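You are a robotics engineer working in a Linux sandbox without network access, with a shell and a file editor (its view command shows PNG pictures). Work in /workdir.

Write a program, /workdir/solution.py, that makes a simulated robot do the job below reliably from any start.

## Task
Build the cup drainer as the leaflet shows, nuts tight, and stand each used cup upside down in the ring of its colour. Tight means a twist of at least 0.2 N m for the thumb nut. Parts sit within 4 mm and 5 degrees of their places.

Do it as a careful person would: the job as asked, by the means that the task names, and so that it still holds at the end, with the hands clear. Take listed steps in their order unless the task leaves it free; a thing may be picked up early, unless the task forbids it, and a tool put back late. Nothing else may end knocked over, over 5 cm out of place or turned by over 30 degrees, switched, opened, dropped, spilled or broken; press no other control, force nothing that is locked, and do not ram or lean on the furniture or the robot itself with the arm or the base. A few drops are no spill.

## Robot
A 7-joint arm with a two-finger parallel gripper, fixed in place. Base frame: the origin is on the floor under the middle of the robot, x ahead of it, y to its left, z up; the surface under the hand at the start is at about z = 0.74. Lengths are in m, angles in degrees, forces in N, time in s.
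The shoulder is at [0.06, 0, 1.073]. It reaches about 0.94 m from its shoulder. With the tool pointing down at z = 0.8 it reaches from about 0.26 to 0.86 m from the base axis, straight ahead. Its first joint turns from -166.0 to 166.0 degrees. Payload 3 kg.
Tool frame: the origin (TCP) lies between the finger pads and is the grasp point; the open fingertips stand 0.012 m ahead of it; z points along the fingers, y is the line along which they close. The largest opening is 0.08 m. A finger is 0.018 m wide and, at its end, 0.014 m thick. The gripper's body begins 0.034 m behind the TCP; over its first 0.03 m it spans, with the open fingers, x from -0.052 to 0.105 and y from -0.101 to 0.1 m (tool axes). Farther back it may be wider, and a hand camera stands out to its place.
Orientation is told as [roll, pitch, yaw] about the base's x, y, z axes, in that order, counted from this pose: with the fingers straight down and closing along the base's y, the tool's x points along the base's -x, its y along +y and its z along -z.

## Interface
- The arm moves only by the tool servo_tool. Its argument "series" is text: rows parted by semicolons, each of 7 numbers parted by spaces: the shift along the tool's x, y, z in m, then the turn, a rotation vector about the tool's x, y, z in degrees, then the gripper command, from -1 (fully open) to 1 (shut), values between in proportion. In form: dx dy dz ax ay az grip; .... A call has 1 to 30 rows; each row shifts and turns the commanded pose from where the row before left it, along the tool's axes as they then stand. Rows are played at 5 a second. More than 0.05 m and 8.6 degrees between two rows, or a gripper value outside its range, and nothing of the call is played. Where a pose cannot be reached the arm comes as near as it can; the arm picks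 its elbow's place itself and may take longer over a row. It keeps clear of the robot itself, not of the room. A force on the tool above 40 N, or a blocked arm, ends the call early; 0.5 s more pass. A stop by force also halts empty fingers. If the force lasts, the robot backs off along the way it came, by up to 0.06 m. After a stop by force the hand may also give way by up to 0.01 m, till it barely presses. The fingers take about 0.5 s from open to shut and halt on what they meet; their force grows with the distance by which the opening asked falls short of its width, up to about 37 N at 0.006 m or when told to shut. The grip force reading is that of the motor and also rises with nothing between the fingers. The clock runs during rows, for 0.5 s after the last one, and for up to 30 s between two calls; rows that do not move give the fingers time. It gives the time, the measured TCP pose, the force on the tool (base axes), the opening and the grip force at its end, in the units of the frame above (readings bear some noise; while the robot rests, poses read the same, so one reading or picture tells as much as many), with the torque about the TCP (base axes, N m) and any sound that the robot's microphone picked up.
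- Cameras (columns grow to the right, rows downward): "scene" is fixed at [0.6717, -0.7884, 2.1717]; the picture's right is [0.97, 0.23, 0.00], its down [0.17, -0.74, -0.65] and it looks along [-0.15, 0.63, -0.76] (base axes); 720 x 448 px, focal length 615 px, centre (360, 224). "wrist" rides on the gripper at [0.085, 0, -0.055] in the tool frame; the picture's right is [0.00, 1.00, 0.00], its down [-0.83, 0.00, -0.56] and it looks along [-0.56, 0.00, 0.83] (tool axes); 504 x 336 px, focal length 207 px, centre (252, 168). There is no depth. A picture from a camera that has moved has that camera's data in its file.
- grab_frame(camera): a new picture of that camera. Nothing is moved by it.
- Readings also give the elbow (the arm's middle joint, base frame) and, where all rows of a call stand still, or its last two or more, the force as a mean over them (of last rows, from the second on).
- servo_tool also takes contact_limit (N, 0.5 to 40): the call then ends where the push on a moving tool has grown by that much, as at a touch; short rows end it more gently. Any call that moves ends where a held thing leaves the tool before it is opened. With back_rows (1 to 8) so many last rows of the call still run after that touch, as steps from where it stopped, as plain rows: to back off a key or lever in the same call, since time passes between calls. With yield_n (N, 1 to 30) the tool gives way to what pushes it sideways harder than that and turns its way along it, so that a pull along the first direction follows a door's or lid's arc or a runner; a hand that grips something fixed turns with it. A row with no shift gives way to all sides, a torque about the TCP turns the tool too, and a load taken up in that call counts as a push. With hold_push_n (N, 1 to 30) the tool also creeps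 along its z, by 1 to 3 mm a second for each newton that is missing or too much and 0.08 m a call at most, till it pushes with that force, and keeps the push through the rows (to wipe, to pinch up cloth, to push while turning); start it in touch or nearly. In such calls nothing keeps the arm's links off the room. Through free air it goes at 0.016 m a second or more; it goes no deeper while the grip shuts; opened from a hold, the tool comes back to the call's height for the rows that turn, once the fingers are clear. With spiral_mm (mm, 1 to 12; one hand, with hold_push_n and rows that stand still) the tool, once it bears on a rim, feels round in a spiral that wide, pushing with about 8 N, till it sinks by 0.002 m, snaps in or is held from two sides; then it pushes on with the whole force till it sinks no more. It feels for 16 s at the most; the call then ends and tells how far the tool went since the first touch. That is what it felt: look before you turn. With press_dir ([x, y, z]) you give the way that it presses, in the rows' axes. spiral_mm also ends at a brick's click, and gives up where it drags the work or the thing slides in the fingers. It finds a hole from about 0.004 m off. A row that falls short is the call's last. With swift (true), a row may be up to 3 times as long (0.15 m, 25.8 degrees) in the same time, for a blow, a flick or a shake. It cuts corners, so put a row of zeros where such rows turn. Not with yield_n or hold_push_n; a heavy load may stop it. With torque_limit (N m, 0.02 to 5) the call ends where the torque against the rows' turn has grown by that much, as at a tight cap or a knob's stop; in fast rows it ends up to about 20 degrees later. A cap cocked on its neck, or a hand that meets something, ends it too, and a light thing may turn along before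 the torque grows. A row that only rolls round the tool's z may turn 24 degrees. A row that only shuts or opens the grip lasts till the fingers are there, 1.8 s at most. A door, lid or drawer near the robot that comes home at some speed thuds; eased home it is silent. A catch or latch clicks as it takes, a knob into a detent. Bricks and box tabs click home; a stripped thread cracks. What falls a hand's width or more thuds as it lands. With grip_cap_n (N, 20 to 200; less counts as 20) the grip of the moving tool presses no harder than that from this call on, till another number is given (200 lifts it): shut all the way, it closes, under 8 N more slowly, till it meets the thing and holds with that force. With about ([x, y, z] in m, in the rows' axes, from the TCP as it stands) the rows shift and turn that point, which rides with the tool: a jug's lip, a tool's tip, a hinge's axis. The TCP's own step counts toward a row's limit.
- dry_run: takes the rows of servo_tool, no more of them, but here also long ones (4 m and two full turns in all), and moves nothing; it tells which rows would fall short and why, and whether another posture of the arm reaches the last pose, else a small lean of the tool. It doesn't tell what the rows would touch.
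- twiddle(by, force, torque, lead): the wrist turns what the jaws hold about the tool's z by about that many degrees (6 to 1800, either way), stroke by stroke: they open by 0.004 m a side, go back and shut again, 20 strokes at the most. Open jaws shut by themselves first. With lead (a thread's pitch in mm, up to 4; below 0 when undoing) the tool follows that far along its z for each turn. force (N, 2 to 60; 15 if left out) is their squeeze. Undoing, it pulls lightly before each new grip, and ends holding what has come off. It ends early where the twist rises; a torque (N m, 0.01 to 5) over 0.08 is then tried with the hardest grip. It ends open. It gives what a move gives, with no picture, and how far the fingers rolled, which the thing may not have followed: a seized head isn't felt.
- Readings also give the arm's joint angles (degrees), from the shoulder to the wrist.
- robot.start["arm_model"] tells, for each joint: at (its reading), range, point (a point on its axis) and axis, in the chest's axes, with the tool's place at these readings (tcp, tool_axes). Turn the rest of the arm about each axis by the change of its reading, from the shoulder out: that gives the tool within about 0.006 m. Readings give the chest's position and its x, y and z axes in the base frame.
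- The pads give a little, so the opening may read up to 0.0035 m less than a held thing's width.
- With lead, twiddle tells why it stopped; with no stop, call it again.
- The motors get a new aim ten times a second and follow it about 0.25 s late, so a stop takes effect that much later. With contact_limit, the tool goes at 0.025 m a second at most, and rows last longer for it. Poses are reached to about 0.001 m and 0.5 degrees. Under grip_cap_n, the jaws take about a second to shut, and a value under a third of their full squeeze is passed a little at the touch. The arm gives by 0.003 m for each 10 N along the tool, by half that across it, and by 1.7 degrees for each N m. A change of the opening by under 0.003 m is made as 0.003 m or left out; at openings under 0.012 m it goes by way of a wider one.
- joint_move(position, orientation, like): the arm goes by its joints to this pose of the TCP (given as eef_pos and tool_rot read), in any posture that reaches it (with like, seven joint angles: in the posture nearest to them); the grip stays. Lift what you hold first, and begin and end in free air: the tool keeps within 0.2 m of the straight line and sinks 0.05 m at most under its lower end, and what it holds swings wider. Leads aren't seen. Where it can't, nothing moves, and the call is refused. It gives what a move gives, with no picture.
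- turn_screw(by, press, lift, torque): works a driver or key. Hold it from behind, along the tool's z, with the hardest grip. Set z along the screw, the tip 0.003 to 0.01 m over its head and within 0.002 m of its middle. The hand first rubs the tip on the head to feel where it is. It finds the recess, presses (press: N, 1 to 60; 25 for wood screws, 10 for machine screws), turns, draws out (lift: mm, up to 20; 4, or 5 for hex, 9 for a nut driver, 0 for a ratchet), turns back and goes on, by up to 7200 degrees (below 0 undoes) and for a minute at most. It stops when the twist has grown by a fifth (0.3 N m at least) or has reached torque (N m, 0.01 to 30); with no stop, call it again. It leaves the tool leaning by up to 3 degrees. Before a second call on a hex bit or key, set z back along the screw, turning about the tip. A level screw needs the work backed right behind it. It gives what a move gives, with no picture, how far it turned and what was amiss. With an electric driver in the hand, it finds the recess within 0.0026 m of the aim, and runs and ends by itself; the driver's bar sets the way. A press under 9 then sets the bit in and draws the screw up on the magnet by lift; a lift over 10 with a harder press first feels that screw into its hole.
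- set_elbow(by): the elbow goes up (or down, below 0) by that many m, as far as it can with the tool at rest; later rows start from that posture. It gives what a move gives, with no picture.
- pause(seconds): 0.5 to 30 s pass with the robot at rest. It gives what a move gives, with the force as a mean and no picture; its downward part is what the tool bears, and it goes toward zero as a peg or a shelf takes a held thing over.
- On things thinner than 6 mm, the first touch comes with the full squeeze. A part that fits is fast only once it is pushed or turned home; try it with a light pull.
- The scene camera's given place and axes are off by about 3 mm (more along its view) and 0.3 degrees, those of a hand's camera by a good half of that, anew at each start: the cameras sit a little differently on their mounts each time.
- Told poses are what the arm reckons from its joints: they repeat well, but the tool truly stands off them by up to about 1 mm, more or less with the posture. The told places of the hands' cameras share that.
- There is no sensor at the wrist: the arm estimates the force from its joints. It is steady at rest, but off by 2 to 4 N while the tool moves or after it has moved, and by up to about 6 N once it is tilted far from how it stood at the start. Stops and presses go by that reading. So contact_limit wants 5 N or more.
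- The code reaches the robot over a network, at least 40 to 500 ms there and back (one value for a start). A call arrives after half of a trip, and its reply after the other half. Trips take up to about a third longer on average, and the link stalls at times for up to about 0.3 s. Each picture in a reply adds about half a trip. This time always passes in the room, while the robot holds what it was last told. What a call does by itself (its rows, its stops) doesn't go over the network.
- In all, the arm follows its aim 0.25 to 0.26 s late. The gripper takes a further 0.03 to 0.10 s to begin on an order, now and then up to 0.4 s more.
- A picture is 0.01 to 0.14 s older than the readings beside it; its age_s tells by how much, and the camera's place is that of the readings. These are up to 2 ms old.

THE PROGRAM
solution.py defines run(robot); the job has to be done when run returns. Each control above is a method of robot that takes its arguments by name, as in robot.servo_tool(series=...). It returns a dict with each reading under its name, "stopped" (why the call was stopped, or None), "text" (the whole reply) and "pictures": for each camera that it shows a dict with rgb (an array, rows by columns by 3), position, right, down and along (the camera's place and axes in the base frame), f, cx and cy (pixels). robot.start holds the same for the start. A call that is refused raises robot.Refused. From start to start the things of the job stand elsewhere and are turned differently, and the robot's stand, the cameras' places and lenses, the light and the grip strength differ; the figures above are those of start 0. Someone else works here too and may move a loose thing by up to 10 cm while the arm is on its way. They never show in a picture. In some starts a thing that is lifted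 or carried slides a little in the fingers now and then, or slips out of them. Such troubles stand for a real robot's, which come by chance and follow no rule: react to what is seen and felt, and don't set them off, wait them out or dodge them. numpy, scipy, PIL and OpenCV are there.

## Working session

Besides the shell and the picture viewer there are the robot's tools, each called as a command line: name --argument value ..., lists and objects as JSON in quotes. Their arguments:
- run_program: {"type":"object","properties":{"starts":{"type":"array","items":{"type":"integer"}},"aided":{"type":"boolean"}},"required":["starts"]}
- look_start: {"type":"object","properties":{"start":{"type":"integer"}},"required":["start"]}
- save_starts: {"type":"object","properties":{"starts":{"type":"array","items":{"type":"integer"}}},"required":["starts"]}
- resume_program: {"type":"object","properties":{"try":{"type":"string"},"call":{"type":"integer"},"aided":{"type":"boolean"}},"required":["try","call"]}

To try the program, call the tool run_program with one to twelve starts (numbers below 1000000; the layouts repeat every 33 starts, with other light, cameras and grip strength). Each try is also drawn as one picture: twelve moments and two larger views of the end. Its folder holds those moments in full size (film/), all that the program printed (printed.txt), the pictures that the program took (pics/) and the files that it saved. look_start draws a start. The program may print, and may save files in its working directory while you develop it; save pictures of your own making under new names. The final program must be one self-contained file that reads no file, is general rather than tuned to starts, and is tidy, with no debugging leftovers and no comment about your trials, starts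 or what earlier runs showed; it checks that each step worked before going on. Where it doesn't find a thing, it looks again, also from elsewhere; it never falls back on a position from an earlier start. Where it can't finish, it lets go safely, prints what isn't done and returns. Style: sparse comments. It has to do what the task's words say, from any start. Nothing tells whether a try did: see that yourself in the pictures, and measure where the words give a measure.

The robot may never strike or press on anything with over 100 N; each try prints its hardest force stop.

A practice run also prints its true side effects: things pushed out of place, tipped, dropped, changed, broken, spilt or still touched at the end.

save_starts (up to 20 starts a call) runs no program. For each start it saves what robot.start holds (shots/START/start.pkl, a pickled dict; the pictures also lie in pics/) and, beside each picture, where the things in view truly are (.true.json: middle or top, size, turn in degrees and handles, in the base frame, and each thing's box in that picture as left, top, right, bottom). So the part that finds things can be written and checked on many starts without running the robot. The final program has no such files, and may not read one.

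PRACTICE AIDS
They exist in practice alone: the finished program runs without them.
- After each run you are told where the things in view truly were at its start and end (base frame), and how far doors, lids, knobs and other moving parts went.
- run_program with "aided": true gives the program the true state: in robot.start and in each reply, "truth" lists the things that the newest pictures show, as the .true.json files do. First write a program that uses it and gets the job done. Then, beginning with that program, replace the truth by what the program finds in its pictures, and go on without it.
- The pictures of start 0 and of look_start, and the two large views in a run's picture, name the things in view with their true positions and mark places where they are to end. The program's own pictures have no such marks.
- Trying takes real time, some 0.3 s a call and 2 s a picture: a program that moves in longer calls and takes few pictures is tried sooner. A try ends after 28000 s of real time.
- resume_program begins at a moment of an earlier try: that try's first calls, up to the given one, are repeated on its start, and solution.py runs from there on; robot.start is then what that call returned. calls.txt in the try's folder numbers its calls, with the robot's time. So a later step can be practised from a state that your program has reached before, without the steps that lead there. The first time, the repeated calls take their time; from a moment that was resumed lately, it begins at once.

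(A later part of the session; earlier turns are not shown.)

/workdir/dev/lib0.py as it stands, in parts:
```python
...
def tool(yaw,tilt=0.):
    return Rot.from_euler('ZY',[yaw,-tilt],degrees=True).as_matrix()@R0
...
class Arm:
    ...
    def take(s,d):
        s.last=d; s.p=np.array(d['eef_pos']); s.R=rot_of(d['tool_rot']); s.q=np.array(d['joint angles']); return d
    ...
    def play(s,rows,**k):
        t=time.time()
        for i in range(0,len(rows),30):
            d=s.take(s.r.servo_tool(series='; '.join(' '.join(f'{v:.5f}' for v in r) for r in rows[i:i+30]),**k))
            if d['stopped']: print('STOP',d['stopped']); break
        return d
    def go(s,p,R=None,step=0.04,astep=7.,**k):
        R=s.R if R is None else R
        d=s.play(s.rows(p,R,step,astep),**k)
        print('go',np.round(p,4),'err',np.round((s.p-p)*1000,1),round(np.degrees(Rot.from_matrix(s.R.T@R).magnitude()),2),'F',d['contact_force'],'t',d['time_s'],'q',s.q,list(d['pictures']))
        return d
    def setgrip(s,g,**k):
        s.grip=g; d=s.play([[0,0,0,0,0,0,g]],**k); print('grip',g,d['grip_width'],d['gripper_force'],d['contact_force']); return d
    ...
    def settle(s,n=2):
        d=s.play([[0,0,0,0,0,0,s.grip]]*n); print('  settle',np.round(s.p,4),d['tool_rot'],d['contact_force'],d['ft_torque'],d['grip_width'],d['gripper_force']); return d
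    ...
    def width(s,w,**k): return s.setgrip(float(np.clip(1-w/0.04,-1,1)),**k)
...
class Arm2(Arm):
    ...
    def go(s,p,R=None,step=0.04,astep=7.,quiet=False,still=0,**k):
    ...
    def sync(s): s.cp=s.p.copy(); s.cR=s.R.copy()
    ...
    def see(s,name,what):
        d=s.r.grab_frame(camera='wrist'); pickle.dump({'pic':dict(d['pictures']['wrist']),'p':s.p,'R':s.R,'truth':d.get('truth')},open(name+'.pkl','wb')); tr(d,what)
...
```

View /workdir/view/m.png

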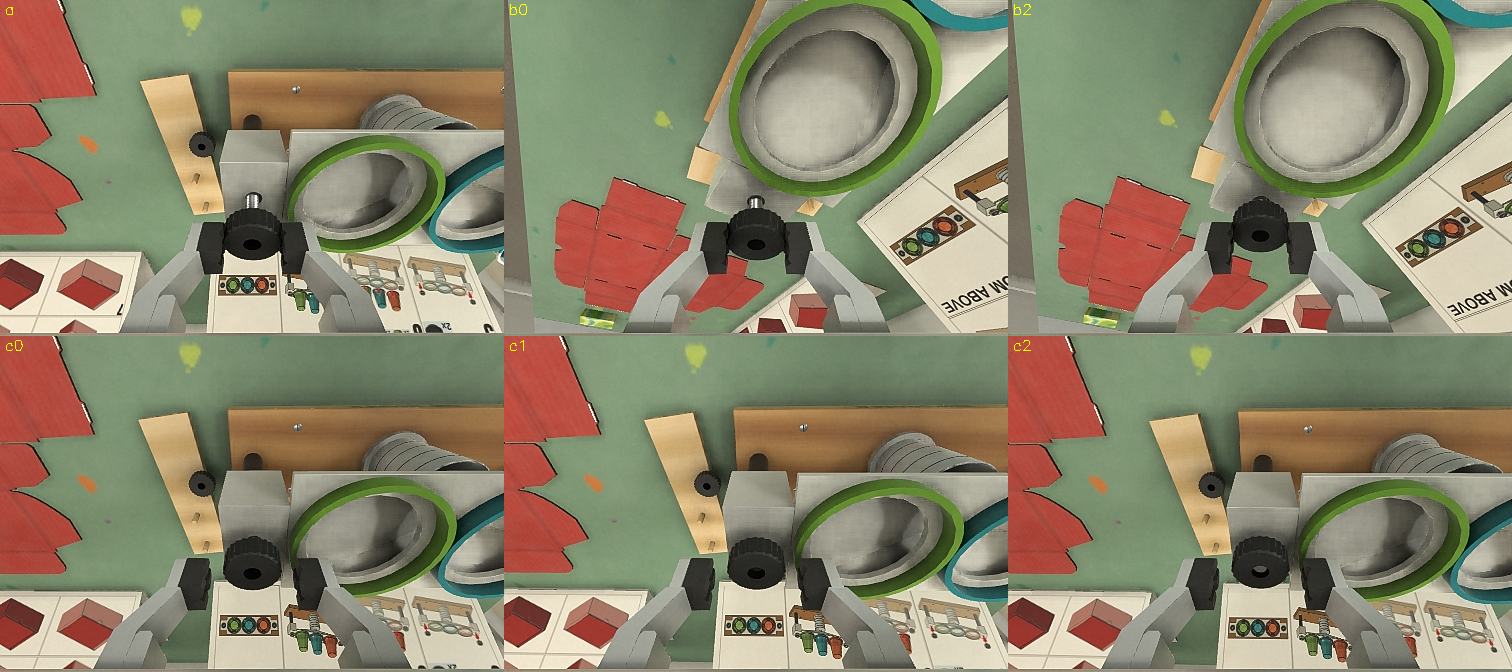

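```bash
cd /workdir; cat dev/lib0.py > solution.py; cat >> solution.py <<'E'
def brief(d): print(' | '.join(l for l in d['text'].split('\n') if not l.startswith(('chest','elbow','joint angles'))))
def run(robot):
    a=Arm2(robot); a.grip=-0.05
    r=B+U*0.142
    a.go(r+Z*0.9025,tool(45))
    d=a.take(robot.twiddle(by=1800,lead=1.25,torque=0.35)); brief(d); print(list(d)); a.see(f'c0','nut'); a.sync()
    a.go(r+Z*0.905,tool(135)); a.go(r+Z*0.894,contact_limit=5); a.settle(); a.setgrip(1.); a.settle()
    for i in range(7):
        d=a.play([[0,0,0,0,0,1.,1]]+[[0,0,0,0,0,0,1]]*2); print(d['tool_rot'],d['ft_torque'],d['contact_force'],d['stopped'])
        if abs(d['ft_torque'][2])>0.6: break
    a.see('c1','nut'); a.width(0.04); a.settle(); a.sync(); a.go(r+Z*0.96); a.see('c2','nut')
E
```

```text
(no output)
```

resume_program --try "010_start3" --call 168 --aided true

```text
start 3: the program ran to its end; ended at 358 s after 20 calls; force stops 0; side effects: none; picture: runs/011_start3/film.png
truly, at the start (base frame, m): catch beaker middle [0.632, 0.442, 0.775], turned -157.0 degrees; drain hopper middle [0.397, 0.304, 0.765], turned -44.0 degrees; spacer tube middle [0.532, 0.165, 0.777], turned -55.0 degrees; spacer tube middle [0.684, 0.186, 0.777], turned 48.0 degrees; used orange cup middle [0.308, 0.548, 0.78], turned -140.0 degrees; used teal cup middle [0.442, 0.617, 0.78], turned -94.0 degrees; used green cup middle [0.214, 0.458, 0.78], turned 122.0 degrees; thumb nut middle [0.639, 0.274, 0.757], turned 152.0 degrees; thumb nut middle [0.591, 0.135, 0.747], turned -44.0 degrees
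truly, at the end (base frame, m): catch beaker middle [0.48, 0.396, 0.795], turned -157.0 degrees; drain hopper middle [0.48, 0.397, 0.86], turned -45.0 degrees; spacer tube middle [0.581, 0.296, 0.797], turned -11.0 degrees; spacer tube middle [0.38, 0.496, 0.797], turned 90.0 degrees; used orange cup middle [0.308, 0.548, 0.78], turned -140.0 degrees; used teal cup middle [0.442, 0.617, 0.78], turned -94.0 degrees; used green cup middle [0.214, 0.458, 0.78], turned 122.0 degrees; thumb nut middle [0.639, 0.274, 0.757], turned 152.0 degrees; thumb nut middle [0.581, 0.296, 0.884], turned -90.0 degrees; peg board middle [0.67, 0.278, 0.753], turned -38.0 degrees; red mailer left inner wall middle [0.666, 0.105, 0.741], turned to 0.0 degrees (shut 90.0, open 0.0); red mailer left wall top middle [0.689, 0.082, 0.741], turned to 0.0 degrees (shut 90.0, open 0.0); red mailer left back ear middle [0.778, 0.113, 0.741], turned to 0.0 degrees (shut 90.0, open 0.0); red mailer left outer wall middle [0.712, 0.059, 0.741], turned to -0.0 degrees (shut 90.0, open 0.0); drainer leaflet middle [0.701, 0.618, 0.873], turned -44.0 degrees; red mailer left lid wing middle [0.847, 0.166, 0.741], turned to 0.0 degrees (shut 90.0, open 0.0)
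truly, parts that move: red mailer left inner wall turns from 90 (shut) to 0 (open) degrees: 0 at the start, 0 to 0 on the way, 0 at the end; red mailer left wall top turns from 90 (shut) to 0 (open) degrees: 0 at the start, 0 to 0 on the way, 0 at the end; red mailer left back ear turns from 90 (shut) to 0 (open) degrees: 0 at the start, 0 to 0 on the way, 0 at the end; red mailer left outer wall turns from 90 (shut) to 0 (open) degrees: -0 at the start, -0 to -0 on the way, -0 at the end; red mailer left lid wing turns from 90 (shut) to 0 (open) degrees: 0 at the start, 0 to 0 on the way, 0 at the end
go [0.5815 0.2959 0.9025] err [-0.6  0.1 -0.3] [ 0.1 -0.4 -0.2] F [1.9, -0.4, 3.2] [0.04, 0.32, 0.1] w 0.042 t 272.3
time_s: 337.8 | eef_pos: [0.5819, 0.2957, 0.8989] | tool_rot: [-0.3, 0.5, -106.6] | contact_force: [1.4, 1.7, 1.1] | mean force: [1.34, 0.99, 1.19] | ft_torque: [-0.07, 0.27, 0.05] | grip_width: 0.0414 | gripper_force: 0.0 | fingers rolled: 1050.0 | strokes: 7
['stopped', 'text', 'time_s', 'eef_pos', 'tool_rot', 'contact_force', 'mean force', 'ft_torque', 'grip_width', 'gripper_force', 'joint angles', 'elbow', 'chest position', 'chest axes', 'fingers rolled', 'strokes', 'truth', 'pictures']
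   T thumb nut [0.639, 0.274, 0.757] yaw 152.0 tilt 0 [0.75, 0.765]
   T thumb nut [0.581, 0.296, 0.884] yaw -90.0 tilt 0 [0.877, 0.892]
go [0.5815 0.2959 0.905 ] err [ 0.7  0.3 -4.2] [ 0.2 -0.3 92.7] F [-0.9, 1.8, 0.6] [-0.17, 0.04, 0.06] w 0.0414 t 339.9
STOP stopped in row 1: the force on the tool changed by as much as was asked; the commanded pose now lies on the row's line, as far along as the tool got
go [0.5815 0.2959 0.894 ] err [ 0.9 -0.1  4. ] [ 0.3 -0.2 92.7] F [-0.2, 1.9, 1.1] [-0.14, 0.09, -0.06] w 0.0414 t 341.1
  settle [0.5825 0.2958 0.8981] [-0.2, 0.2, -132.3] [-0.1, 2.0, 0.8] [-0.14, 0.07, -0.07] 0.0414 0.1
grip 1.0 0.0273 42.4 [1.2, 3.9, 1.1]
  settle [0.582  0.2963 0.8981] [-0.3, 0.3, -132.2] [-2.9, 4.8, 2.3] [0.04, 0.25, -0.11] 0.0273 43.4
[-0.3, 0.2, -132.2] [-0.34, -0.02, 0.02] [-3.9, 5.4, 1.5] None
[-0.7, 0.7, -132.4] [-0.28, -0.12, -0.04] [0.4, 9.7, 1.9] None
[-0.8, 0.8, -132.4] [0.22, 0.22, 0.01] [3.8, 8.7, 2.7] None
[-0.8, 0.8, -132.5] [-0.06, 0.06, -0.14] [-1.1, 10.3, 3.0] None
[-0.8, 0.8, -132.5] [-0.09, 0.14, -0.1] [3.5, 9.4, 2.5] None
[-0.8, 0.7, -132.5] [-0.26, 0.14, 0.0] [4.4, 9.7, 2.6] None
[-0.8, 0.9, -132.5] [-0.05, 0.26, -0.03] [4.5, 11.0, 2.6] None
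   T thumb nut [0.639, 0.274, 0.757] yaw 152.0 tilt 0 [0.75, 0.765]
   T thumb nut [0.581, 0.296, 0.884] yaw -90.0 tilt 0 [0.877, 0.892]
grip 0.0 0.0402 0.1 [0.5, 1.1, 3.0]
  settle [0.5815 0.2962 0.8976] [-0.8, 0.9, -132.5] [0.6, 1.2, 3.0] [-0.09, 0.07, -0.06] 0.0402 0.0
go [0.5815 0.2959 0.96  ] err [-0.3 -2.3  0.1] [-0.5  0.  -0. ] F [1.1, 1.6, -0.2] [-0.23, 0.33, -0.04] w 0.0402 t 357.9
   T thumb nut [0.639, 0.274, 0.757] yaw 152.0 tilt 0 [0.75, 0.765]
   T thumb nut [0.581, 0.296, 0.884] yaw -90.0 tilt 0 [0.877, 0.892]
```

```bash
cd /workdir; D=$(ls -d runs/* | tail -1); grep -v '0.639, 0.274' $D/printed.txt | head -5 | cut -c1-620 ; tail -1 $D/calls.txt
```

```text
go [0.5815 0.2959 0.9025] err [-0.6  0.1 -0.3] [ 0.1 -0.4 -0.2] F [1.9, -0.4, 3.2] [0.04, 0.32, 0.1] w 0.042 t 272.3
time_s: 337.8 | eef_pos: [0.5819, 0.2957, 0.8989] | tool_rot: [-0.3, 0.5, -106.6] | contact_force: [1.4, 1.7, 1.1] | mean force: [1.34, 0.99, 1.19] | ft_torque: [-0.07, 0.27, 0.05] | grip_width: 0.0414 | gripper_force: 0.0 | fingers rolled: 1050.0 | strokes: 7
['stopped', 'text', 'time_s', 'eef_pos', 'tool_rot', 'contact_force', 'mean force', 'ft_torque', 'grip_width', 'gripper_force', 'joint angles', 'elbow', 'chest position', 'chest axes', 'fingers rolled', 'strokes', 'truth', 'pictures']
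   T thumb nut [0.581, 0.296, 0.884] yaw -90.0 tilt 0 [0.877, 0.892]
go [0.5815 0.2959 0.905 ] err [ 0.7  0.3 -4.2] [ 0.2 -0.3 92.7] F [-0.9, 1.8, 0.6] [-0.17, 0.04, 0.06] w 0.0414 t 339.9
188 358.0 s grab_frame
```

```bash
cd /workdir; ls; ls dev runs; cat dev/lib0.py; cat dev/geo.py
```

```text
dev
pics
runs
shots
solution.py
start0
view
dev:
fit0.py
fit1.py
geo.py
lib0.py
m3.pkl
mont.py
pk.py
sheet.py
truths.py

runs:
002_start1
004_start8
005_start3
006_start3
007_start3
008_start3
009_start3
010_start3
011_start3
import numpy as np, time, pickle
from scipy.spatial.transform import Rotation as Rot
R0=np.diag([-1.,1.,-1.])
def rot_of(rpy): return Rot.from_euler('xyz',rpy,degrees=True).as_matrix()@R0
def rpy_of(R): return Rot.from_matrix(R@R0).as_euler('xyz',degrees=True)
def tool(yaw,tilt=0.):
    return Rot.from_euler('ZY',[yaw,-tilt],degrees=True).as_matrix()@R0
CAM=np.array([0.085,0,-0.055]); LOOK=np.array([-0.562,0,0.827])
class Arm:
    def __init__(s,robot):
        s.r=robot; s.take(robot.start); s.grip=-1.; s.n=0
    def take(s,d):
        s.last=d; s.p=np.array(d['eef_pos']); s.R=rot_of(d['tool_rot']); s.q=np.array(d['joint angles']); return d
    def rows(s,p,R,step=0.04,astep=7.):
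        p=np.array(p,float)
        rv=Rot.from_matrix(s.R.T@R).as_rotvec()
        n=int(max(1,np.ceil(np.linalg.norm(p-s.p)/step),np.ceil(np.degrees(np.linalg.norm(rv))/astep)))
        out=[];Rc=s.R
        for i in range(n):
            out.append([*(Rc.T@(p-s.p)/n),*np.degrees(rv/n),s.grip]); Rc=Rc@Rot.from_rotvec(rv/n).as_matrix()
        return out
    def play(s,rows,**k):
        t=time.time()
        for i in range(0,len(rows),30):
            d=s.take(s.r.servo_tool(series='; '.join(' '.join(f'{v:.5f}' for v in r) for r in rows[i:i+30]),**k))
            if d['stopped']: print('STOP',d['stopped']); break
        return d
    def go(s,p,R=None,step=0.04,astep=7.,**k):
        R=s.R if R is None else R
        d=s.play(s.rows(p,R,step,astep),**k)
        print('go',np.round(p,4),'err',np.round((s.p-p)*1000,1),round(np.degrees(Rot.from_matrix(s.R.T@R).magnitude()),2),'F',d['contact_force'],'t',d['time_s'],'q',s.q,list(d['pictures']))
        return d
    def setgrip(s,g,**k):
        s.grip=g; d=s.play([[0,0,0,0,0,0,g]],**k); print('grip',g,d['grip_width'],d['gripper_force'],d['contact_force']); return d
    def snap(s,name=None,cam='wrist'):
        d=s.r.grab_frame(camera=cam); pic=d['pictures'][cam]
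        if name: pickle.dump({'pic':dict(pic),'p':s.p,'R':s.R,'truth':d.get('truth')},open(f'{name}.pkl','wb'))
        return pic
    def look(s,target,dist,yaw,tilt=0.,name=None):
        R=tool(yaw,tilt); p=np.array(target)-R@(CAM+dist*LOOK)
        s.go(p,R); return s.snap(name)
    def settle(s,n=2):
        d=s.play([[0,0,0,0,0,0,s.grip]]*n); print('  settle',np.round(s.p,4),d['tool_rot'],d['contact_force'],d['ft_torque'],d['grip_width'],d['gripper_force']); return d
    def exact(s,p,R=None,**k):
        R=s.R if R is None else R
        s.play(s.rows(p,R,0.03,6)+[[0,0,0,0,0,0,s.grip]]*2)
        s.play(s.rows(p,R)+[[0,0,0,0,0,0,s.grip]]*1)
        print('exact',np.round(p,4),'err',np.round((s.p-p)*1000,1),round(np.degrees(Rot.from_matrix(s.R.T@R).magnitude()),2),s.last['contact_force'],s.last['grip_width'])
    def jm(s,p,R,like=None):
        k={} if like is None else dict(like=list(map(float,like)))
        d=s.take(s.r.joint_move(position=[float(v) for v in p],orientation=[float(v) for v in rpy_of(R)],**k))
        print('jm',np.round(p,4),'err',np.round((s.p-p)*1000,1),round(np.degrees(Rot.from_matrix(s.R.T@R).magnitude()),2),'t',d['time_s'],'q',s.q,d['stopped']); return d
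    def width(s,w,**k): return s.setgrip(float(np.clip(1-w/0.04,-1,1)),**k)
def tr(d,name):
    for t in d.get('truth') or []:
        if name in t['name']: print('   T',t['name'],t['centre'],'yaw',t['yaw'],'tilt',t['tilt'],t['foot_top_z'])
class Arm2(Arm):
    def __init__(s,robot):
        super().__init__(robot); s.cp=s.p.copy(); s.cR=s.R.copy()
    def rows(s,p,R,step=0.04,astep=7.):
        p=np.array(p,float)
        rv=Rot.from_matrix(s.cR.T@R).as_rotvec()
        n=int(max(1,np.ceil(np.linalg.norm(p-s.cp)/step),np.ceil(np.degrees(np.linalg.norm(rv))/astep)))
        out=[];Rc=s.cR
        for i in range(n):
            out.append([*(Rc.T@(p-s.cp)/n),*np.degrees(rv/n),s.grip]); Rc=Rc@Rot.from_rotvec(rv/n).as_matrix()
        return out
    def go(s,p,R=None,step=0.04,astep=7.,quiet=False,still=0,**k):
        R=s.cR if R is None else R; p=np.array(p,float)
        d=s.play(s.rows(p,R,step,astep)+[[0,0,0,0,0,0,s.grip]]*still,**k)
        if d['stopped']:
            v=p-s.cp; s.cp=s.cp+v*np.clip((s.p-s.cp)@v/(v@v+1e-12),0,1)
        else: s.cp=p
        s.cR=R
        if not quiet: print('go',np.round(p,4),'err',np.round((s.p-p)*1000,1),np.round(Rot.from_matrix(s.R@R.T).as_rotvec(degrees=True),1),'F',d['contact_force'],d['ft_torque'],'w',d['grip_width'],'t',d['time_s'])
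        return d
    def jm(s,p,R,like=None):
        d=super().jm(p,R,like); s.cp=np.array(p,float); s.cR=R; return d
    def sync(s): s.cp=s.p.copy(); s.cR=s.R.copy()
    def exact(s,p,R,n=3,gain=1.):
        p=np.array(p,float); s.go(p,R,0.03,6,True,1); log=[]
        for i in range(n+1):
            e=p-s.p; w=Rot.from_matrix(R@s.R.T).as_rotvec()
            log.append((round(np.linalg.norm(e)*1000,1),round(np.degrees(np.linalg.norm(w)),2)))
            if i==n or np.linalg.norm(e)<0.0003 and np.linalg.norm(w)<0.002: break
            s.go(s.cp+e*gain,Rot.from_rotvec(w*gain).as_matrix()@s.cR,quiet=True,still=1)
        print('exact',np.round(p,4),[(float(a),float(b)) for a,b in log],'err',np.round((s.p-p)*1000,1),np.round(Rot.from_matrix(s.R@R.T).as_rotvec(degrees=True),1))
    def see(s,name,what):
        d=s.r.grab_frame(camera='wrist'); pickle.dump({'pic':dict(d['pictures']['wrist']),'p':s.p,'R':s.R,'truth':d.get('truth')},open(name+'.pkl','wb')); tr(d,what)
B=np.array([0.4812,0.3964,0]); A=np.radians(-45.06); U=np.array([np.cos(A),np.sin(A),0]); Z=np.array([0,0,1.]); N=np.cross(Z,U)
import numpy as np, pickle, cv2, json
def load(f):
    d=pickle.load(open(f,'rb')); return d
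def proj(pic,P):
    P=np.asarray(P,float); d=P-pic['position']; z=d@pic['along']
    return np.stack([pic['cx']+pic['f']*(d@pic['right'])/z, pic['cy']+pic['f']*(d@pic['down'])/z],-1)
def ray(pic,uv):
    uv=np.asarray(uv,float)
    return pic['along']+((uv[...,:1]-pic['cx'])*pic['right']+(uv[...,1:]-pic['cy'])*pic['down'])/pic['f']
def hit(pic,uv,z):
    r=ray(pic,uv); return pic['position']+r*((z-pic['position'][2])/r[...,2:])
def ortho(pic,o,ex,ey,w,h,res):
    xs=(np.arange(int(w/res))-int(w/res)//2)*res; ys=(np.arange(int(h/res))-int(h/res)//2)*res
    P=np.array(o)+xs[None,:,None]*np.array(ex)+ys[:,None,None]*np.array(ey)
    uv=proj(pic,P).astype(np.float32)-0.5
    return cv2.remap(pic['rgb'],uv[...,0],uv[...,1],cv2.INTER_CUBIC)
def grid(im,res,step=0.01):
    im=im.copy(); h,w=im.shape[:2]
    for k in range(-40,41):
        x=int(round(w//2+k*step/res)); y=int(round(h//2+k*step/res))
        L=12 if k%5==0 else 5
        cv2.line(im,(x,0),(x,L),(255,255,0),1); cv2.line(im,(0,y),(L,y),(255,255,0),1)
    return im
```

```bash
cd /workdir; cat dev/fit0.py; cat dev/truths.py; cat dev/mont.py dev/pk.py; cat shots/3/pics/000_scene.true.json | head -80; ls shots/3/pics
```

```text
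import sys; sys.path.insert(0,'dev')
from geo import *
from scipy.optimize import least_squares
from scipy.spatial.transform import Rotation as Rot
from scipy.ndimage import map_coordinates
def corr(pic,m):
    C=np.array([pic['right'],pic['down'],pic['along']]).T
    U,_,Vt=np.linalg.svd(C); C=U@Vt
    q=dict(pic); q['position']=pic['position']+C@m[:3]; C=C@Rot.from_rotvec(m[3:6]).as_matrix()
    q['right'],q['down'],q['along']=C.T; return q
def circ(c,r,n=40,a0=0,a1=360):
    a=np.radians(np.linspace(a0,a1,n,endpoint=False)); P=np.array(c)+r*np.c_[np.cos(a),np.sin(a),0*a]; return P,np.c_[-np.sin(a),np.cos(a),0*a]
def seg(a,b,n=12):
    a=np.array(a,float);b=np.array(b,float); t=np.linspace(0.08,0.92,n)[:,None]; return a+(b-a)*t,np.tile((b-a)/np.linalg.norm(b-a),(n,1))
def place(curves,x,y,yaw):
    R=Rot.from_euler('z',yaw).as_matrix()
    return np.vstack([c[0] for c in curves])@R.T+[x,y,0],np.vstack([c[1] for c in curves])@R.T
def normals(pic,P,T):
    uv=proj(pic,P); t=proj(pic,P+T*1e-4)-uv; t/=np.linalg.norm(t,axis=1)[:,None]; return uv,np.c_[t[:,1],-t[:,0]]
def search(pic,uv,n,w):
    s=np.arange(-w,w+.01,0.25); X=uv[:,None]+s[None,:,None]*n[:,None]-0.5
    im=cv2.GaussianBlur(pic['rgb'].astype(np.float32),(0,0),0.7)
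    pr=np.stack([map_coordinates(im[...,c],[X[...,1],X[...,0]],order=3,mode='nearest') for c in range(3)],-1)
    g=np.linalg.norm(np.gradient(pr,axis=1),axis=2)*4
    k=np.argmax(g*(1-0.3*(s/w)**2),1); ok=(k>0)&(k<len(s)-1)&(g.max(1)>12)&(uv[:,0]>4)&(uv[:,0]<500)&(uv[:,1]>4)&(uv[:,1]<215)|(k>0)&(k<len(s)-1)&(g.max(1)>12)&(abs(uv[:,0]-252)<65)&(uv[:,1]<325)&(uv[:,1]>4)
    return uv+s[k][:,None]*n,ok
def fit(pics,model,p,ws=(4,2.5,1.5,1.5)):
    names=list(p); x=np.array([p[k] for k in names]+[0]*6,float)
    for w in ws:
        obs=[]
        for pic in pics:
            q=corr(pic,x[-6:]); P,T=model(dict(zip(names,x)),q); uv,n=normals(q,P,T); e,ok=search(q,uv,n,w); obs.append((e,n,ok))
        def res(x):
            r=[]
            for pic,(e,n,ok) in zip(pics,obs):
                q=corr(pic,x[-6:]); P,T=model(dict(zip(names,x)),q); r.append((((proj(q,P)-e)*n).sum(1))[ok])
            return np.concatenate(r+[x[-6:-3]/0.001,x[-3:]/0.002])
        s=least_squares(res,x,loss='cauchy',f_scale=0.3,x_scale=1e-3); x=s.x
    print('med',np.median(abs(s.fun)),{k:round(float(v)*1000,2) for k,v in zip(names,x)},np.round(x[-6:-3]*1000,2),np.round(np.degrees(x[-3:]),2))
    return dict(zip(names,x)),x[-6:]
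def draw(pic,P,sc=3):
    im=cv2.resize(pic['rgb'],None,fx=sc,fy=sc,interpolation=cv2.INTER_CUBIC)
    for u in proj(pic,P):
        if np.all(np.abs(u)<2000): cv2.circle(im,(int(u[0]*sc*4-2),int(u[1]*sc*4-2)),4,(255,0,255),-1,cv2.LINE_AA,2)
    return im[...,::-1]
def sil(c0,r0,c1,r1,cam,n=10):
    out=[]
    c0=np.array(c0,float);c1=np.array(c1,float); ax=(c1-c0)/np.linalg.norm(c1-c0); d=cam-c0; h=d@ax; d=d-h*ax; D=np.linalg.norm(d); d/=D; e=np.cross(ax,d)
    k=(r1-r0)/np.linalg.norm(c1-c0); cs=np.clip((r0+k*h)/D,-1,1); sn=np.sqrt(1-cs*cs)
    for s in (1,-1):
        v=cs*d+s*sn*e; out.append(seg(c0+r0*v,c1+r1*v,n))
    return out
if __name__=='__main__':
    D='runs/005_start3/'
    pics=[load(D+k+'.pkl')['pic'] for k in 'b0 b1 b2 r0 r1 h0 h1 h2 h3 n0'.split()]
    def model(p,q):
        L,W,z=p['L'],p['W'],p['z']
        c=[seg((-L,-W,z),(L,-W,z),30),seg((L,-W,z),(L,W,z)),seg((L,W,z),(-L,W,z),30),seg((-L,W,z),(-L,-W,z)),circ((0,0,p['zr']),p['ro']),circ((0,0,p['zr']),p['ri'])]
        A=place(c,p['x'],p['y'],p['a'])
        c=[]
        for s in (-1,1):
            f=np.array([p['x']+s*p['rod']*np.cos(p['a']),p['y']+s*p['rod']*np.sin(p['a']),0])
            c+=sil(f+[0,0,0.83],p['rr'],f+[0,0,0.885],p['rr'],q['position'])+[circ(f+[0,0,p['rz']],p['rt'],12)]
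        C=place(c,0,0,0)
        z=p['hz'];c=[]
        for s in (-1,1):
            c+=[seg((-p['hL'],s*p['hW'],z),(p['hL'],s*p['hW'],z),20),seg((s*p['bL'],-p['bW'],p['bz']),(s*p['bL'],p['bW'],p['bz'])),circ((s*p['hh'],0,p['bz']),p['hr'],12)]
            for t in (-1,1): c+=[seg((s*0.128,t*p['bW'],p['bz']),(s*p['bL'],t*p['bW'],p['bz']),6),seg((s*p['hL'],t*0.027,z),(s*p['hL'],t*p['hW'],z),4)]
        for s in (-1,0,1): c+=[circ((s*p['pitch'],0,p['cz']),p['co']),circ((s*p['pitch'],0,p['cz']),p['ci']),circ((s*p['pitch'],0,z),p['open'])]
        B=place(c,p['hx'],p['hy'],p['ha'])
        return np.vstack([A[0],B[0],C[0]]),np.vstack([A[1],B[1],C[1]])
    p=dict(x=0.483-0.0085+0.0067,y=0.381+0.0085+0.0067,a=np.radians(-45),L=0.165,W=0.05,z=0.76,zr=0.765,ro=0.0312,ri=0.0255,rod=0.142,rr=0.004,rz=0.897,rt=0.003,
      hx=0.397,hy=0.304,ha=np.radians(-44),hz=0.782,bz=0.782,hL=0.124,hW=0.042,bL=0.16,bW=0.025,hh=0.142,hr=0.0047,pitch=0.082,cz=0.79,co=0.041,ci=0.0375,open=0.03)
    p,m=fit(pics,model,p)
    pickle.dump((p,m),open('dev/m3.pkl','wb'))
    ims=[draw(corr(pics[i],m),model(p,corr(pics[i],m))[0],2) for i in (3,9,6,7)]
    cv2.imwrite('view/m.png',np.vstack([np.hstack(ims[:2]),np.hstack(ims[2:])]))
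import json
for s in range(33):
    seen={}
    for c in ('scene','wrist'):
        for t in json.load(open(f'shots/{s}/pics/000_{c}.true.json'))['things']:
            if 'mailer' in t['name']: continue
            seen[(t['name'],tuple(t['centre']))]=t
    out=[]
    for (n,c),t in sorted(seen.items()):
        n=n.replace('used ','').replace(' cup','').replace('catch ','').replace('drain ','').replace(' tube','').replace('thumb ','')
        e=''
        if n=='hopper': e=f" y{t['yaw']:.0f}"
        if t['tilt']: e+=f" TILT{t['tilt']} y{t['yaw']:.0f}"
        if abs(t['foot_top_z'][0]-0.74)>0.0015: e+=f" z{t['foot_top_z'][0]}"
        ex=set(t)-{'name','centre','size','yaw','tilt','foot_top_z','box'}
        if ex: e+=str({k:t[k] for k in ex})
        out.append(f"{n}({c[0]:.2f},{c[1]:.2f}){e}")
    print(s,' '.join(out))
import sys, cv2, numpy as np
out=sys.argv[1]; sc=float(sys.argv[2]); cols=int(sys.argv[3])
ims=[]
for f in sys.argv[4:]:
    im=cv2.imread(f); im=cv2.resize(im,None,fx=sc,fy=sc,interpolation=cv2.INTER_CUBIC if sc>1 else cv2.INTER_AREA)
    cv2.putText(im,f.split('/')[-1][:-4],(4,14),0,0.5,(0,255,255),1); ims.append(im)
h=max(i.shape[0] for i in ims); w=max(i.shape[1] for i in ims)
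rows=(len(ims)+cols-1)//cols
M=np.zeros((rows*h,cols*w,3),np.uint8)
for k,i in enumerate(ims): M[k//cols*h:k//cols*h+i.shape[0],k%cols*w:k%cols*w+i.shape[1]]=i
cv2.imwrite(out,M)
import sys, cv2, numpy as np, pickle
out=sys.argv[1]; sc=float(sys.argv[2]); cols=int(sys.argv[3]); D=sys.argv[4]
ims=[]
for f in sys.argv[5:]:
    im=pickle.load(open(f'{D}/{f}.pkl','rb'))['pic']['rgb'][...,::-1]; im=cv2.resize(im,None,fx=sc,fy=sc,interpolation=cv2.INTER_CUBIC if sc>1 else cv2.INTER_AREA)
    cv2.putText(im,f,(4,14),0,0.5,(0,255,255),1); ims.append(im)
h=max(i.shape[0] for i in ims); w=max(i.shape[1] for i in ims)
rows=(len(ims)+cols-1)//cols
M=np.zeros((rows*h,cols*w,3),np.uint8)
for k,i in enumerate(ims): M[k//cols*h:k//cols*h+i.shape[0],k%cols*w:k%cols*w+i.shape[1]]=i
cv2.imwrite(out,M)
{"time_s": 0.0, "things": [{"name": "catch beaker", "centre": [0.632, 0.442, 0.775], "size": [0.058, 0.057, 0.07], "yaw": -157.0, "tilt": 0, "foot_top_z": [0.74, 0.81], "box": [480, 240, 516, 288]}, {"name": "drain hopper", "centre": [0.397, 0.304, 0.765], "size": [0.32, 0.084, 0.05], "yaw": -44.0, "tilt": 0, "foot_top_z": [0.74, 0.79], "box": [301, 230, 408, 363]}, {"name": "spacer tube", "centre": [0.532, 0.165, 0.777], "size": [0.019, 0.019, 0.075], "yaw": -55.0, "tilt": 0, "foot_top_z": [0.74, 0.815], "box": [394, 333, 410, 380]}, {"name": "spacer tube", "centre": [0.684, 0.186, 0.777], "size": [0.019, 0.019, 0.075], "yaw": 48.0, "tilt": 0, "foot_top_z": [0.74, 0.815], "box": [498, 350, 521, 398]}, {"name": "used orange cup", "centre": [0.308, 0.548, 0.78], "size": [0.071, 0.069, 0.08], "yaw": -140.0, "tilt": 0, "foot_top_z": [0.74, 0.82], "box": [333, 179, 367, 225]}, {"name": "used teal cup", "centre": [0.442, 0.617, 0.78], "size": [0.071, 0.069, 0.08], "yaw": -94.0, "tilt": 0, "foot_top_z":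 [0.74, 0.82], "box": [404, 175, 437, 220]}, {"name": "used green cup", "centre": [0.214, 0.458, 0.78], "size": [0.071, 0.069, 0.08], "yaw": 122.0, "tilt": 0, "foot_top_z": [0.74, 0.82], "box": [273, 191, 309, 238]}, {"name": "thumb nut", "centre": [0.639, 0.274, 0.757], "size": [0.027, 0.027, 0.015], "yaw": 152.0, "tilt": 0, "foot_top_z": [0.75, 0.765], "box": [476, 326, 495, 343]}, {"name": "thumb nut", "centre": [0.591, 0.135, 0.747], "size": [0.027, 0.027, 0.015], "yaw": -44.0, "tilt": 0, "foot_top_z": [0.74, 0.755], "box": [425, 387, 446, 408]}]}000_scene.json
000_scene.png
000_scene.true.json
000_wrist.json
000_wrist.png
000_wrist.true.json
```

```bash
cd /workdir; python dev/truths.py; python dev/mont.py view/a.png 0.9 3 shots/{3,4,10,14,16,22,26,28,31}/pics/000_scene.png
```

```text
0 beaker(0.53,0.14) hopper(0.38,0.29) y-44 spacer(0.54,0.03) spacer(0.71,0.38) nut(0.69,0.19) nut(0.79,0.29) green(0.23,0.47) orange(0.50,0.57) teal(0.32,0.56)
1 beaker(0.52,0.51) hopper(0.27,0.44) y-40 spacer(0.28,0.30) spacer(0.65,0.47) nut(0.41,0.62) nut(0.61,0.41) green(0.09,0.61) orange(0.18,0.72) teal(0.34,0.66)
2 beaker(0.50,0.12) hopper(0.32,0.28) y-37 spacer(0.46,0.48) spacer(0.72,0.37) nut(0.57,0.41) nut(0.73,0.24) green(0.14,0.46) orange(0.36,0.56) teal(0.23,0.57)
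3 beaker(0.63,0.44) hopper(0.40,0.30) y-44 spacer(0.53,0.17) spacer(0.68,0.19) nut(0.59,0.14) nut(0.64,0.27) z0.75 green(0.21,0.46) orange(0.31,0.55) teal(0.44,0.62)
4 beaker(0.56,0.10) hopper(0.39,0.33) y-43 spacer(0.60,0.37) TILT90 y40 z0.756 spacer(0.64,0.23) nut(0.56,0.53) nut(0.62,0.44) green(0.22,0.53) orange(0.45,0.62) teal(0.36,0.69)
5 beaker(0.82,0.44) hopper(0.42,0.47) y138 spacer(0.49,0.64) spacer(0.61,0.59) nut(0.26,0.51) nut(0.60,0.35) z0.75 green(0.20,0.60) orange(0.31,0.68) teal(0.38,0.76)
6 beaker(0.74,0.43) hopper(0.38,0.41) y-50 spacer(0.42,0.69) spacer(0.50,0.60) nut(0.32,0.60) nut(0.78,0.52) green(0.17,0.63) orange(0.25,0.71) teal(0.31,0.82)
7 beaker(0.55,0.04) hopper(0.39,0.20) y-37 spacer(0.76,0.11) spacer(0.81,0.23) nut(0.58,0.35) nut(0.74,0.20) green(0.39,0.57) orange(0.28,0.46) teal(0.49,0.46)
8 beaker(0.54,0.31) hopper(0.17,0.35) y-38 drainer leaflet(0.49,0.66) peg board(0.44,0.34) spacer(0.28,0.36) spacer(0.34,0.10) z0.743 nut(0.37,0.48) nut(0.46,0.39) z0.75 green(0.02,0.52) orange(0.17,0.68) teal(0.28,0.61)
9 beaker(0.60,0.08) hopper(0.38,0.29) y-34 spacer(0.59,0.19) spacer(0.81,0.25) nut(0.61,0.42) nut(0.64,0.33) green(0.24,0.46) orange(0.30,0.55) teal(0.41,0.61)
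10 beaker(0.37,0.34) hopper(0.18,0.51) y-52 peg board(0.45,0.47) spacer(0.33,0.74) spacer(0.35,0.26) nut(0.26,0.73) nut(0.63,0.57) green(0.03,0.70) orange(0.09,0.77) teal(0.37,0.67)
11 beaker(0.62,0.09) hopper(0.42,0.22) y136 peg board(0.75,0.20) spacer(0.62,0.41) spacer(0.76,0.16) nut(0.64,0.01) nut(0.71,0.33) green(0.26,0.38) orange(0.34,0.45) teal(0.57,0.47)
12 beaker(0.72,0.28) hopper(0.34,0.36) y132 spacer(0.43,0.16) spacer(0.59,0.39) nut(0.57,0.50) nut(0.64,0.25) green(0.41,0.61) orange(0.18,0.55) teal(0.35,0.71)
13 beaker(0.77,0.24) hopper(0.39,0.27) y121 spacer(0.64,0.33) spacer(0.67,0.17) nut(0.54,0.52) nut(0.55,0.15) green(0.21,0.48) orange(0.33,0.57) teal(0.62,0.43)
14 beaker(0.36,0.27) hopper(0.21,0.47) y127 spacer(0.39,0.45) TILT81 y-126 z0.746 spacer(0.43,0.59) nut(0.28,0.72) nut(0.36,0.68) green(-0.01,0.69) orange(0.07,0.75) teal(0.23,0.79)
15 beaker(0.43,0.28) hopper(0.27,0.42) y-49 peg board(0.57,0.41) spacer(0.46,0.40) spacer(0.56,0.42) z0.75 nut(0.46,0.60) nut(0.59,0.38) TILT90 y-131 green(0.05,0.61) orange(0.18,0.75) teal(0.36,0.68)
16 beaker(0.54,-0.18) hopper(0.55,0.10) y-91 spacer(0.60,-0.11) spacer(0.67,-0.14) z0.75 nut(0.62,-0.16) nut(0.70,-0.10) TILT19 y-179 z0.738 green(0.54,0.35) orange(0.81,0.18) teal(0.76,0.30)
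17 beaker(0.63,0.29) hopper(0.38,0.43) y-91 spacer(0.43,0.20) spacer(0.45,0.33) nut(0.34,0.23) nut(0.53,0.14) green(0.36,0.67) orange(0.61,0.56) teal(0.55,0.72)
18 beaker(0.26,-0.49) hopper(0.50,-0.28) y-138 spacer(0.46,-0.65) spacer(0.58,-0.53) nut(0.32,-0.41) nut(0.40,-0.60) green(0.67,-0.14) orange(0.81,-0.26) teal(0.69,-0.47)
19 beaker(0.82,0.43) hopper(0.39,0.42) y135 spacer(0.51,0.23) spacer(0.58,0.31) nut(0.62,0.56) nut(0.65,0.50) green(0.19,0.56) orange(0.32,0.70) teal(0.46,0.72)
20 beaker(0.56,0.28) hopper(0.39,0.44) y-45 spacer(0.66,0.54) spacer(0.69,0.35) nut(0.54,0.65) nut(0.68,0.48) z0.75 green(0.47,0.72) orange(0.22,0.58) teal(0.39,0.79)
21 beaker(0.49,0.48) hopper(0.23,0.50) y-4 spacer(0.39,0.77) spacer(0.43,0.41) nut(0.32,0.75) nut(0.38,0.72) green(0.21,0.72) orange(0.01,0.48) teal(0.09,0.71)
22 beaker(0.57,-0.24) hopper(0.56,0.02) y-91 spacer(0.68,-0.31) TILT86 y3 z0.736 spacer(0.86,0.04) nut(0.79,0.07) nut(0.88,-0.22) green(0.61,0.26) orange(0.77,0.19) teal(0.83,-0.13)
23 beaker(0.52,0.53) hopper(0.23,0.45) y127 spacer(0.35,0.65) spacer(0.64,0.50) nut(0.40,0.34) nut(0.42,0.62) green(0.06,0.59) orange(0.14,0.71) teal(0.30,0.74)
24 beaker(0.54,-0.20) hopper(0.57,0.03) y-89 spacer(0.81,-0.01) spacer(0.84,-0.14) nut(0.77,-0.24) nut(0.85,0.06) green(0.58,0.27) orange(0.70,0.28) teal(0.82,0.24)
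25 beaker(0.55,-0.14) hopper(0.55,0.10) y-87 peg board(0.70,-0.14) spacer(0.73,0.10) spacer(0.82,-0.21) nut(0.75,-0.21) nut(0.86,-0.18) green(0.54,0.33) orange(0.66,0.33) teal(0.79,0.29)
26 beaker(0.66,0.10) hopper(0.49,0.23) y-42 spacer(0.64,0.44) spacer(0.91,0.27) TILT47 y134 nut(0.76,0.13) z0.75 nut(0.78,0.32) green(0.33,0.41) orange(0.47,0.52) teal(0.63,0.70)
27 beaker(0.32,0.35) hopper(0.15,0.50) y125 peg board(0.45,0.47) spacer(0.39,0.34) spacer(0.41,0.65) nut(0.34,0.71) nut(0.57,0.50) green(-0.01,0.69) orange(0.08,0.76) teal(0.18,0.83)
28 beaker(0.58,0.19) hopper(0.43,0.47) y134 spacer(0.59,0.52) spacer(0.73,0.38) nut(0.54,0.28) nut(0.70,0.29) TILT13 y149 z0.738 green(0.20,0.59) orange(0.28,0.70) teal(0.52,0.65)
29 beaker(0.52,0.08) hopper(0.40,0.26) y-41 spacer(0.51,0.48) spacer(0.56,0.14) nut(0.61,0.41) nut(0.65,0.19) z0.75 green(0.23,0.44) orange(0.45,0.57) teal(0.37,0.66)
30 beaker(0.41,0.48) hopper(0.24,0.30) y-45 spacer(0.54,0.35) spacer(0.60,0.26) nut(0.21,0.20) nut(0.67,0.41) green(0.04,0.46) orange(0.17,0.55) teal(0.30,0.60)
31 beaker(0.88,-0.31) hopper(0.59,0.05) y-92 spacer(0.68,-0.17) z0.75 spacer(0.80,-0.14) nut(0.53,-0.17) nut(0.81,0.04) green(0.55,0.27) orange(0.69,0.28) teal(0.82,0.27)
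32 beaker(0.52,0.30) hopper(0.37,0.47) y-40 spacer(0.56,0.63) spacer(0.61,0.29) nut(0.49,0.67) nut(0.70,0.40) green(0.18,0.64) orange(0.26,0.75) teal(0.39,0.79)
```

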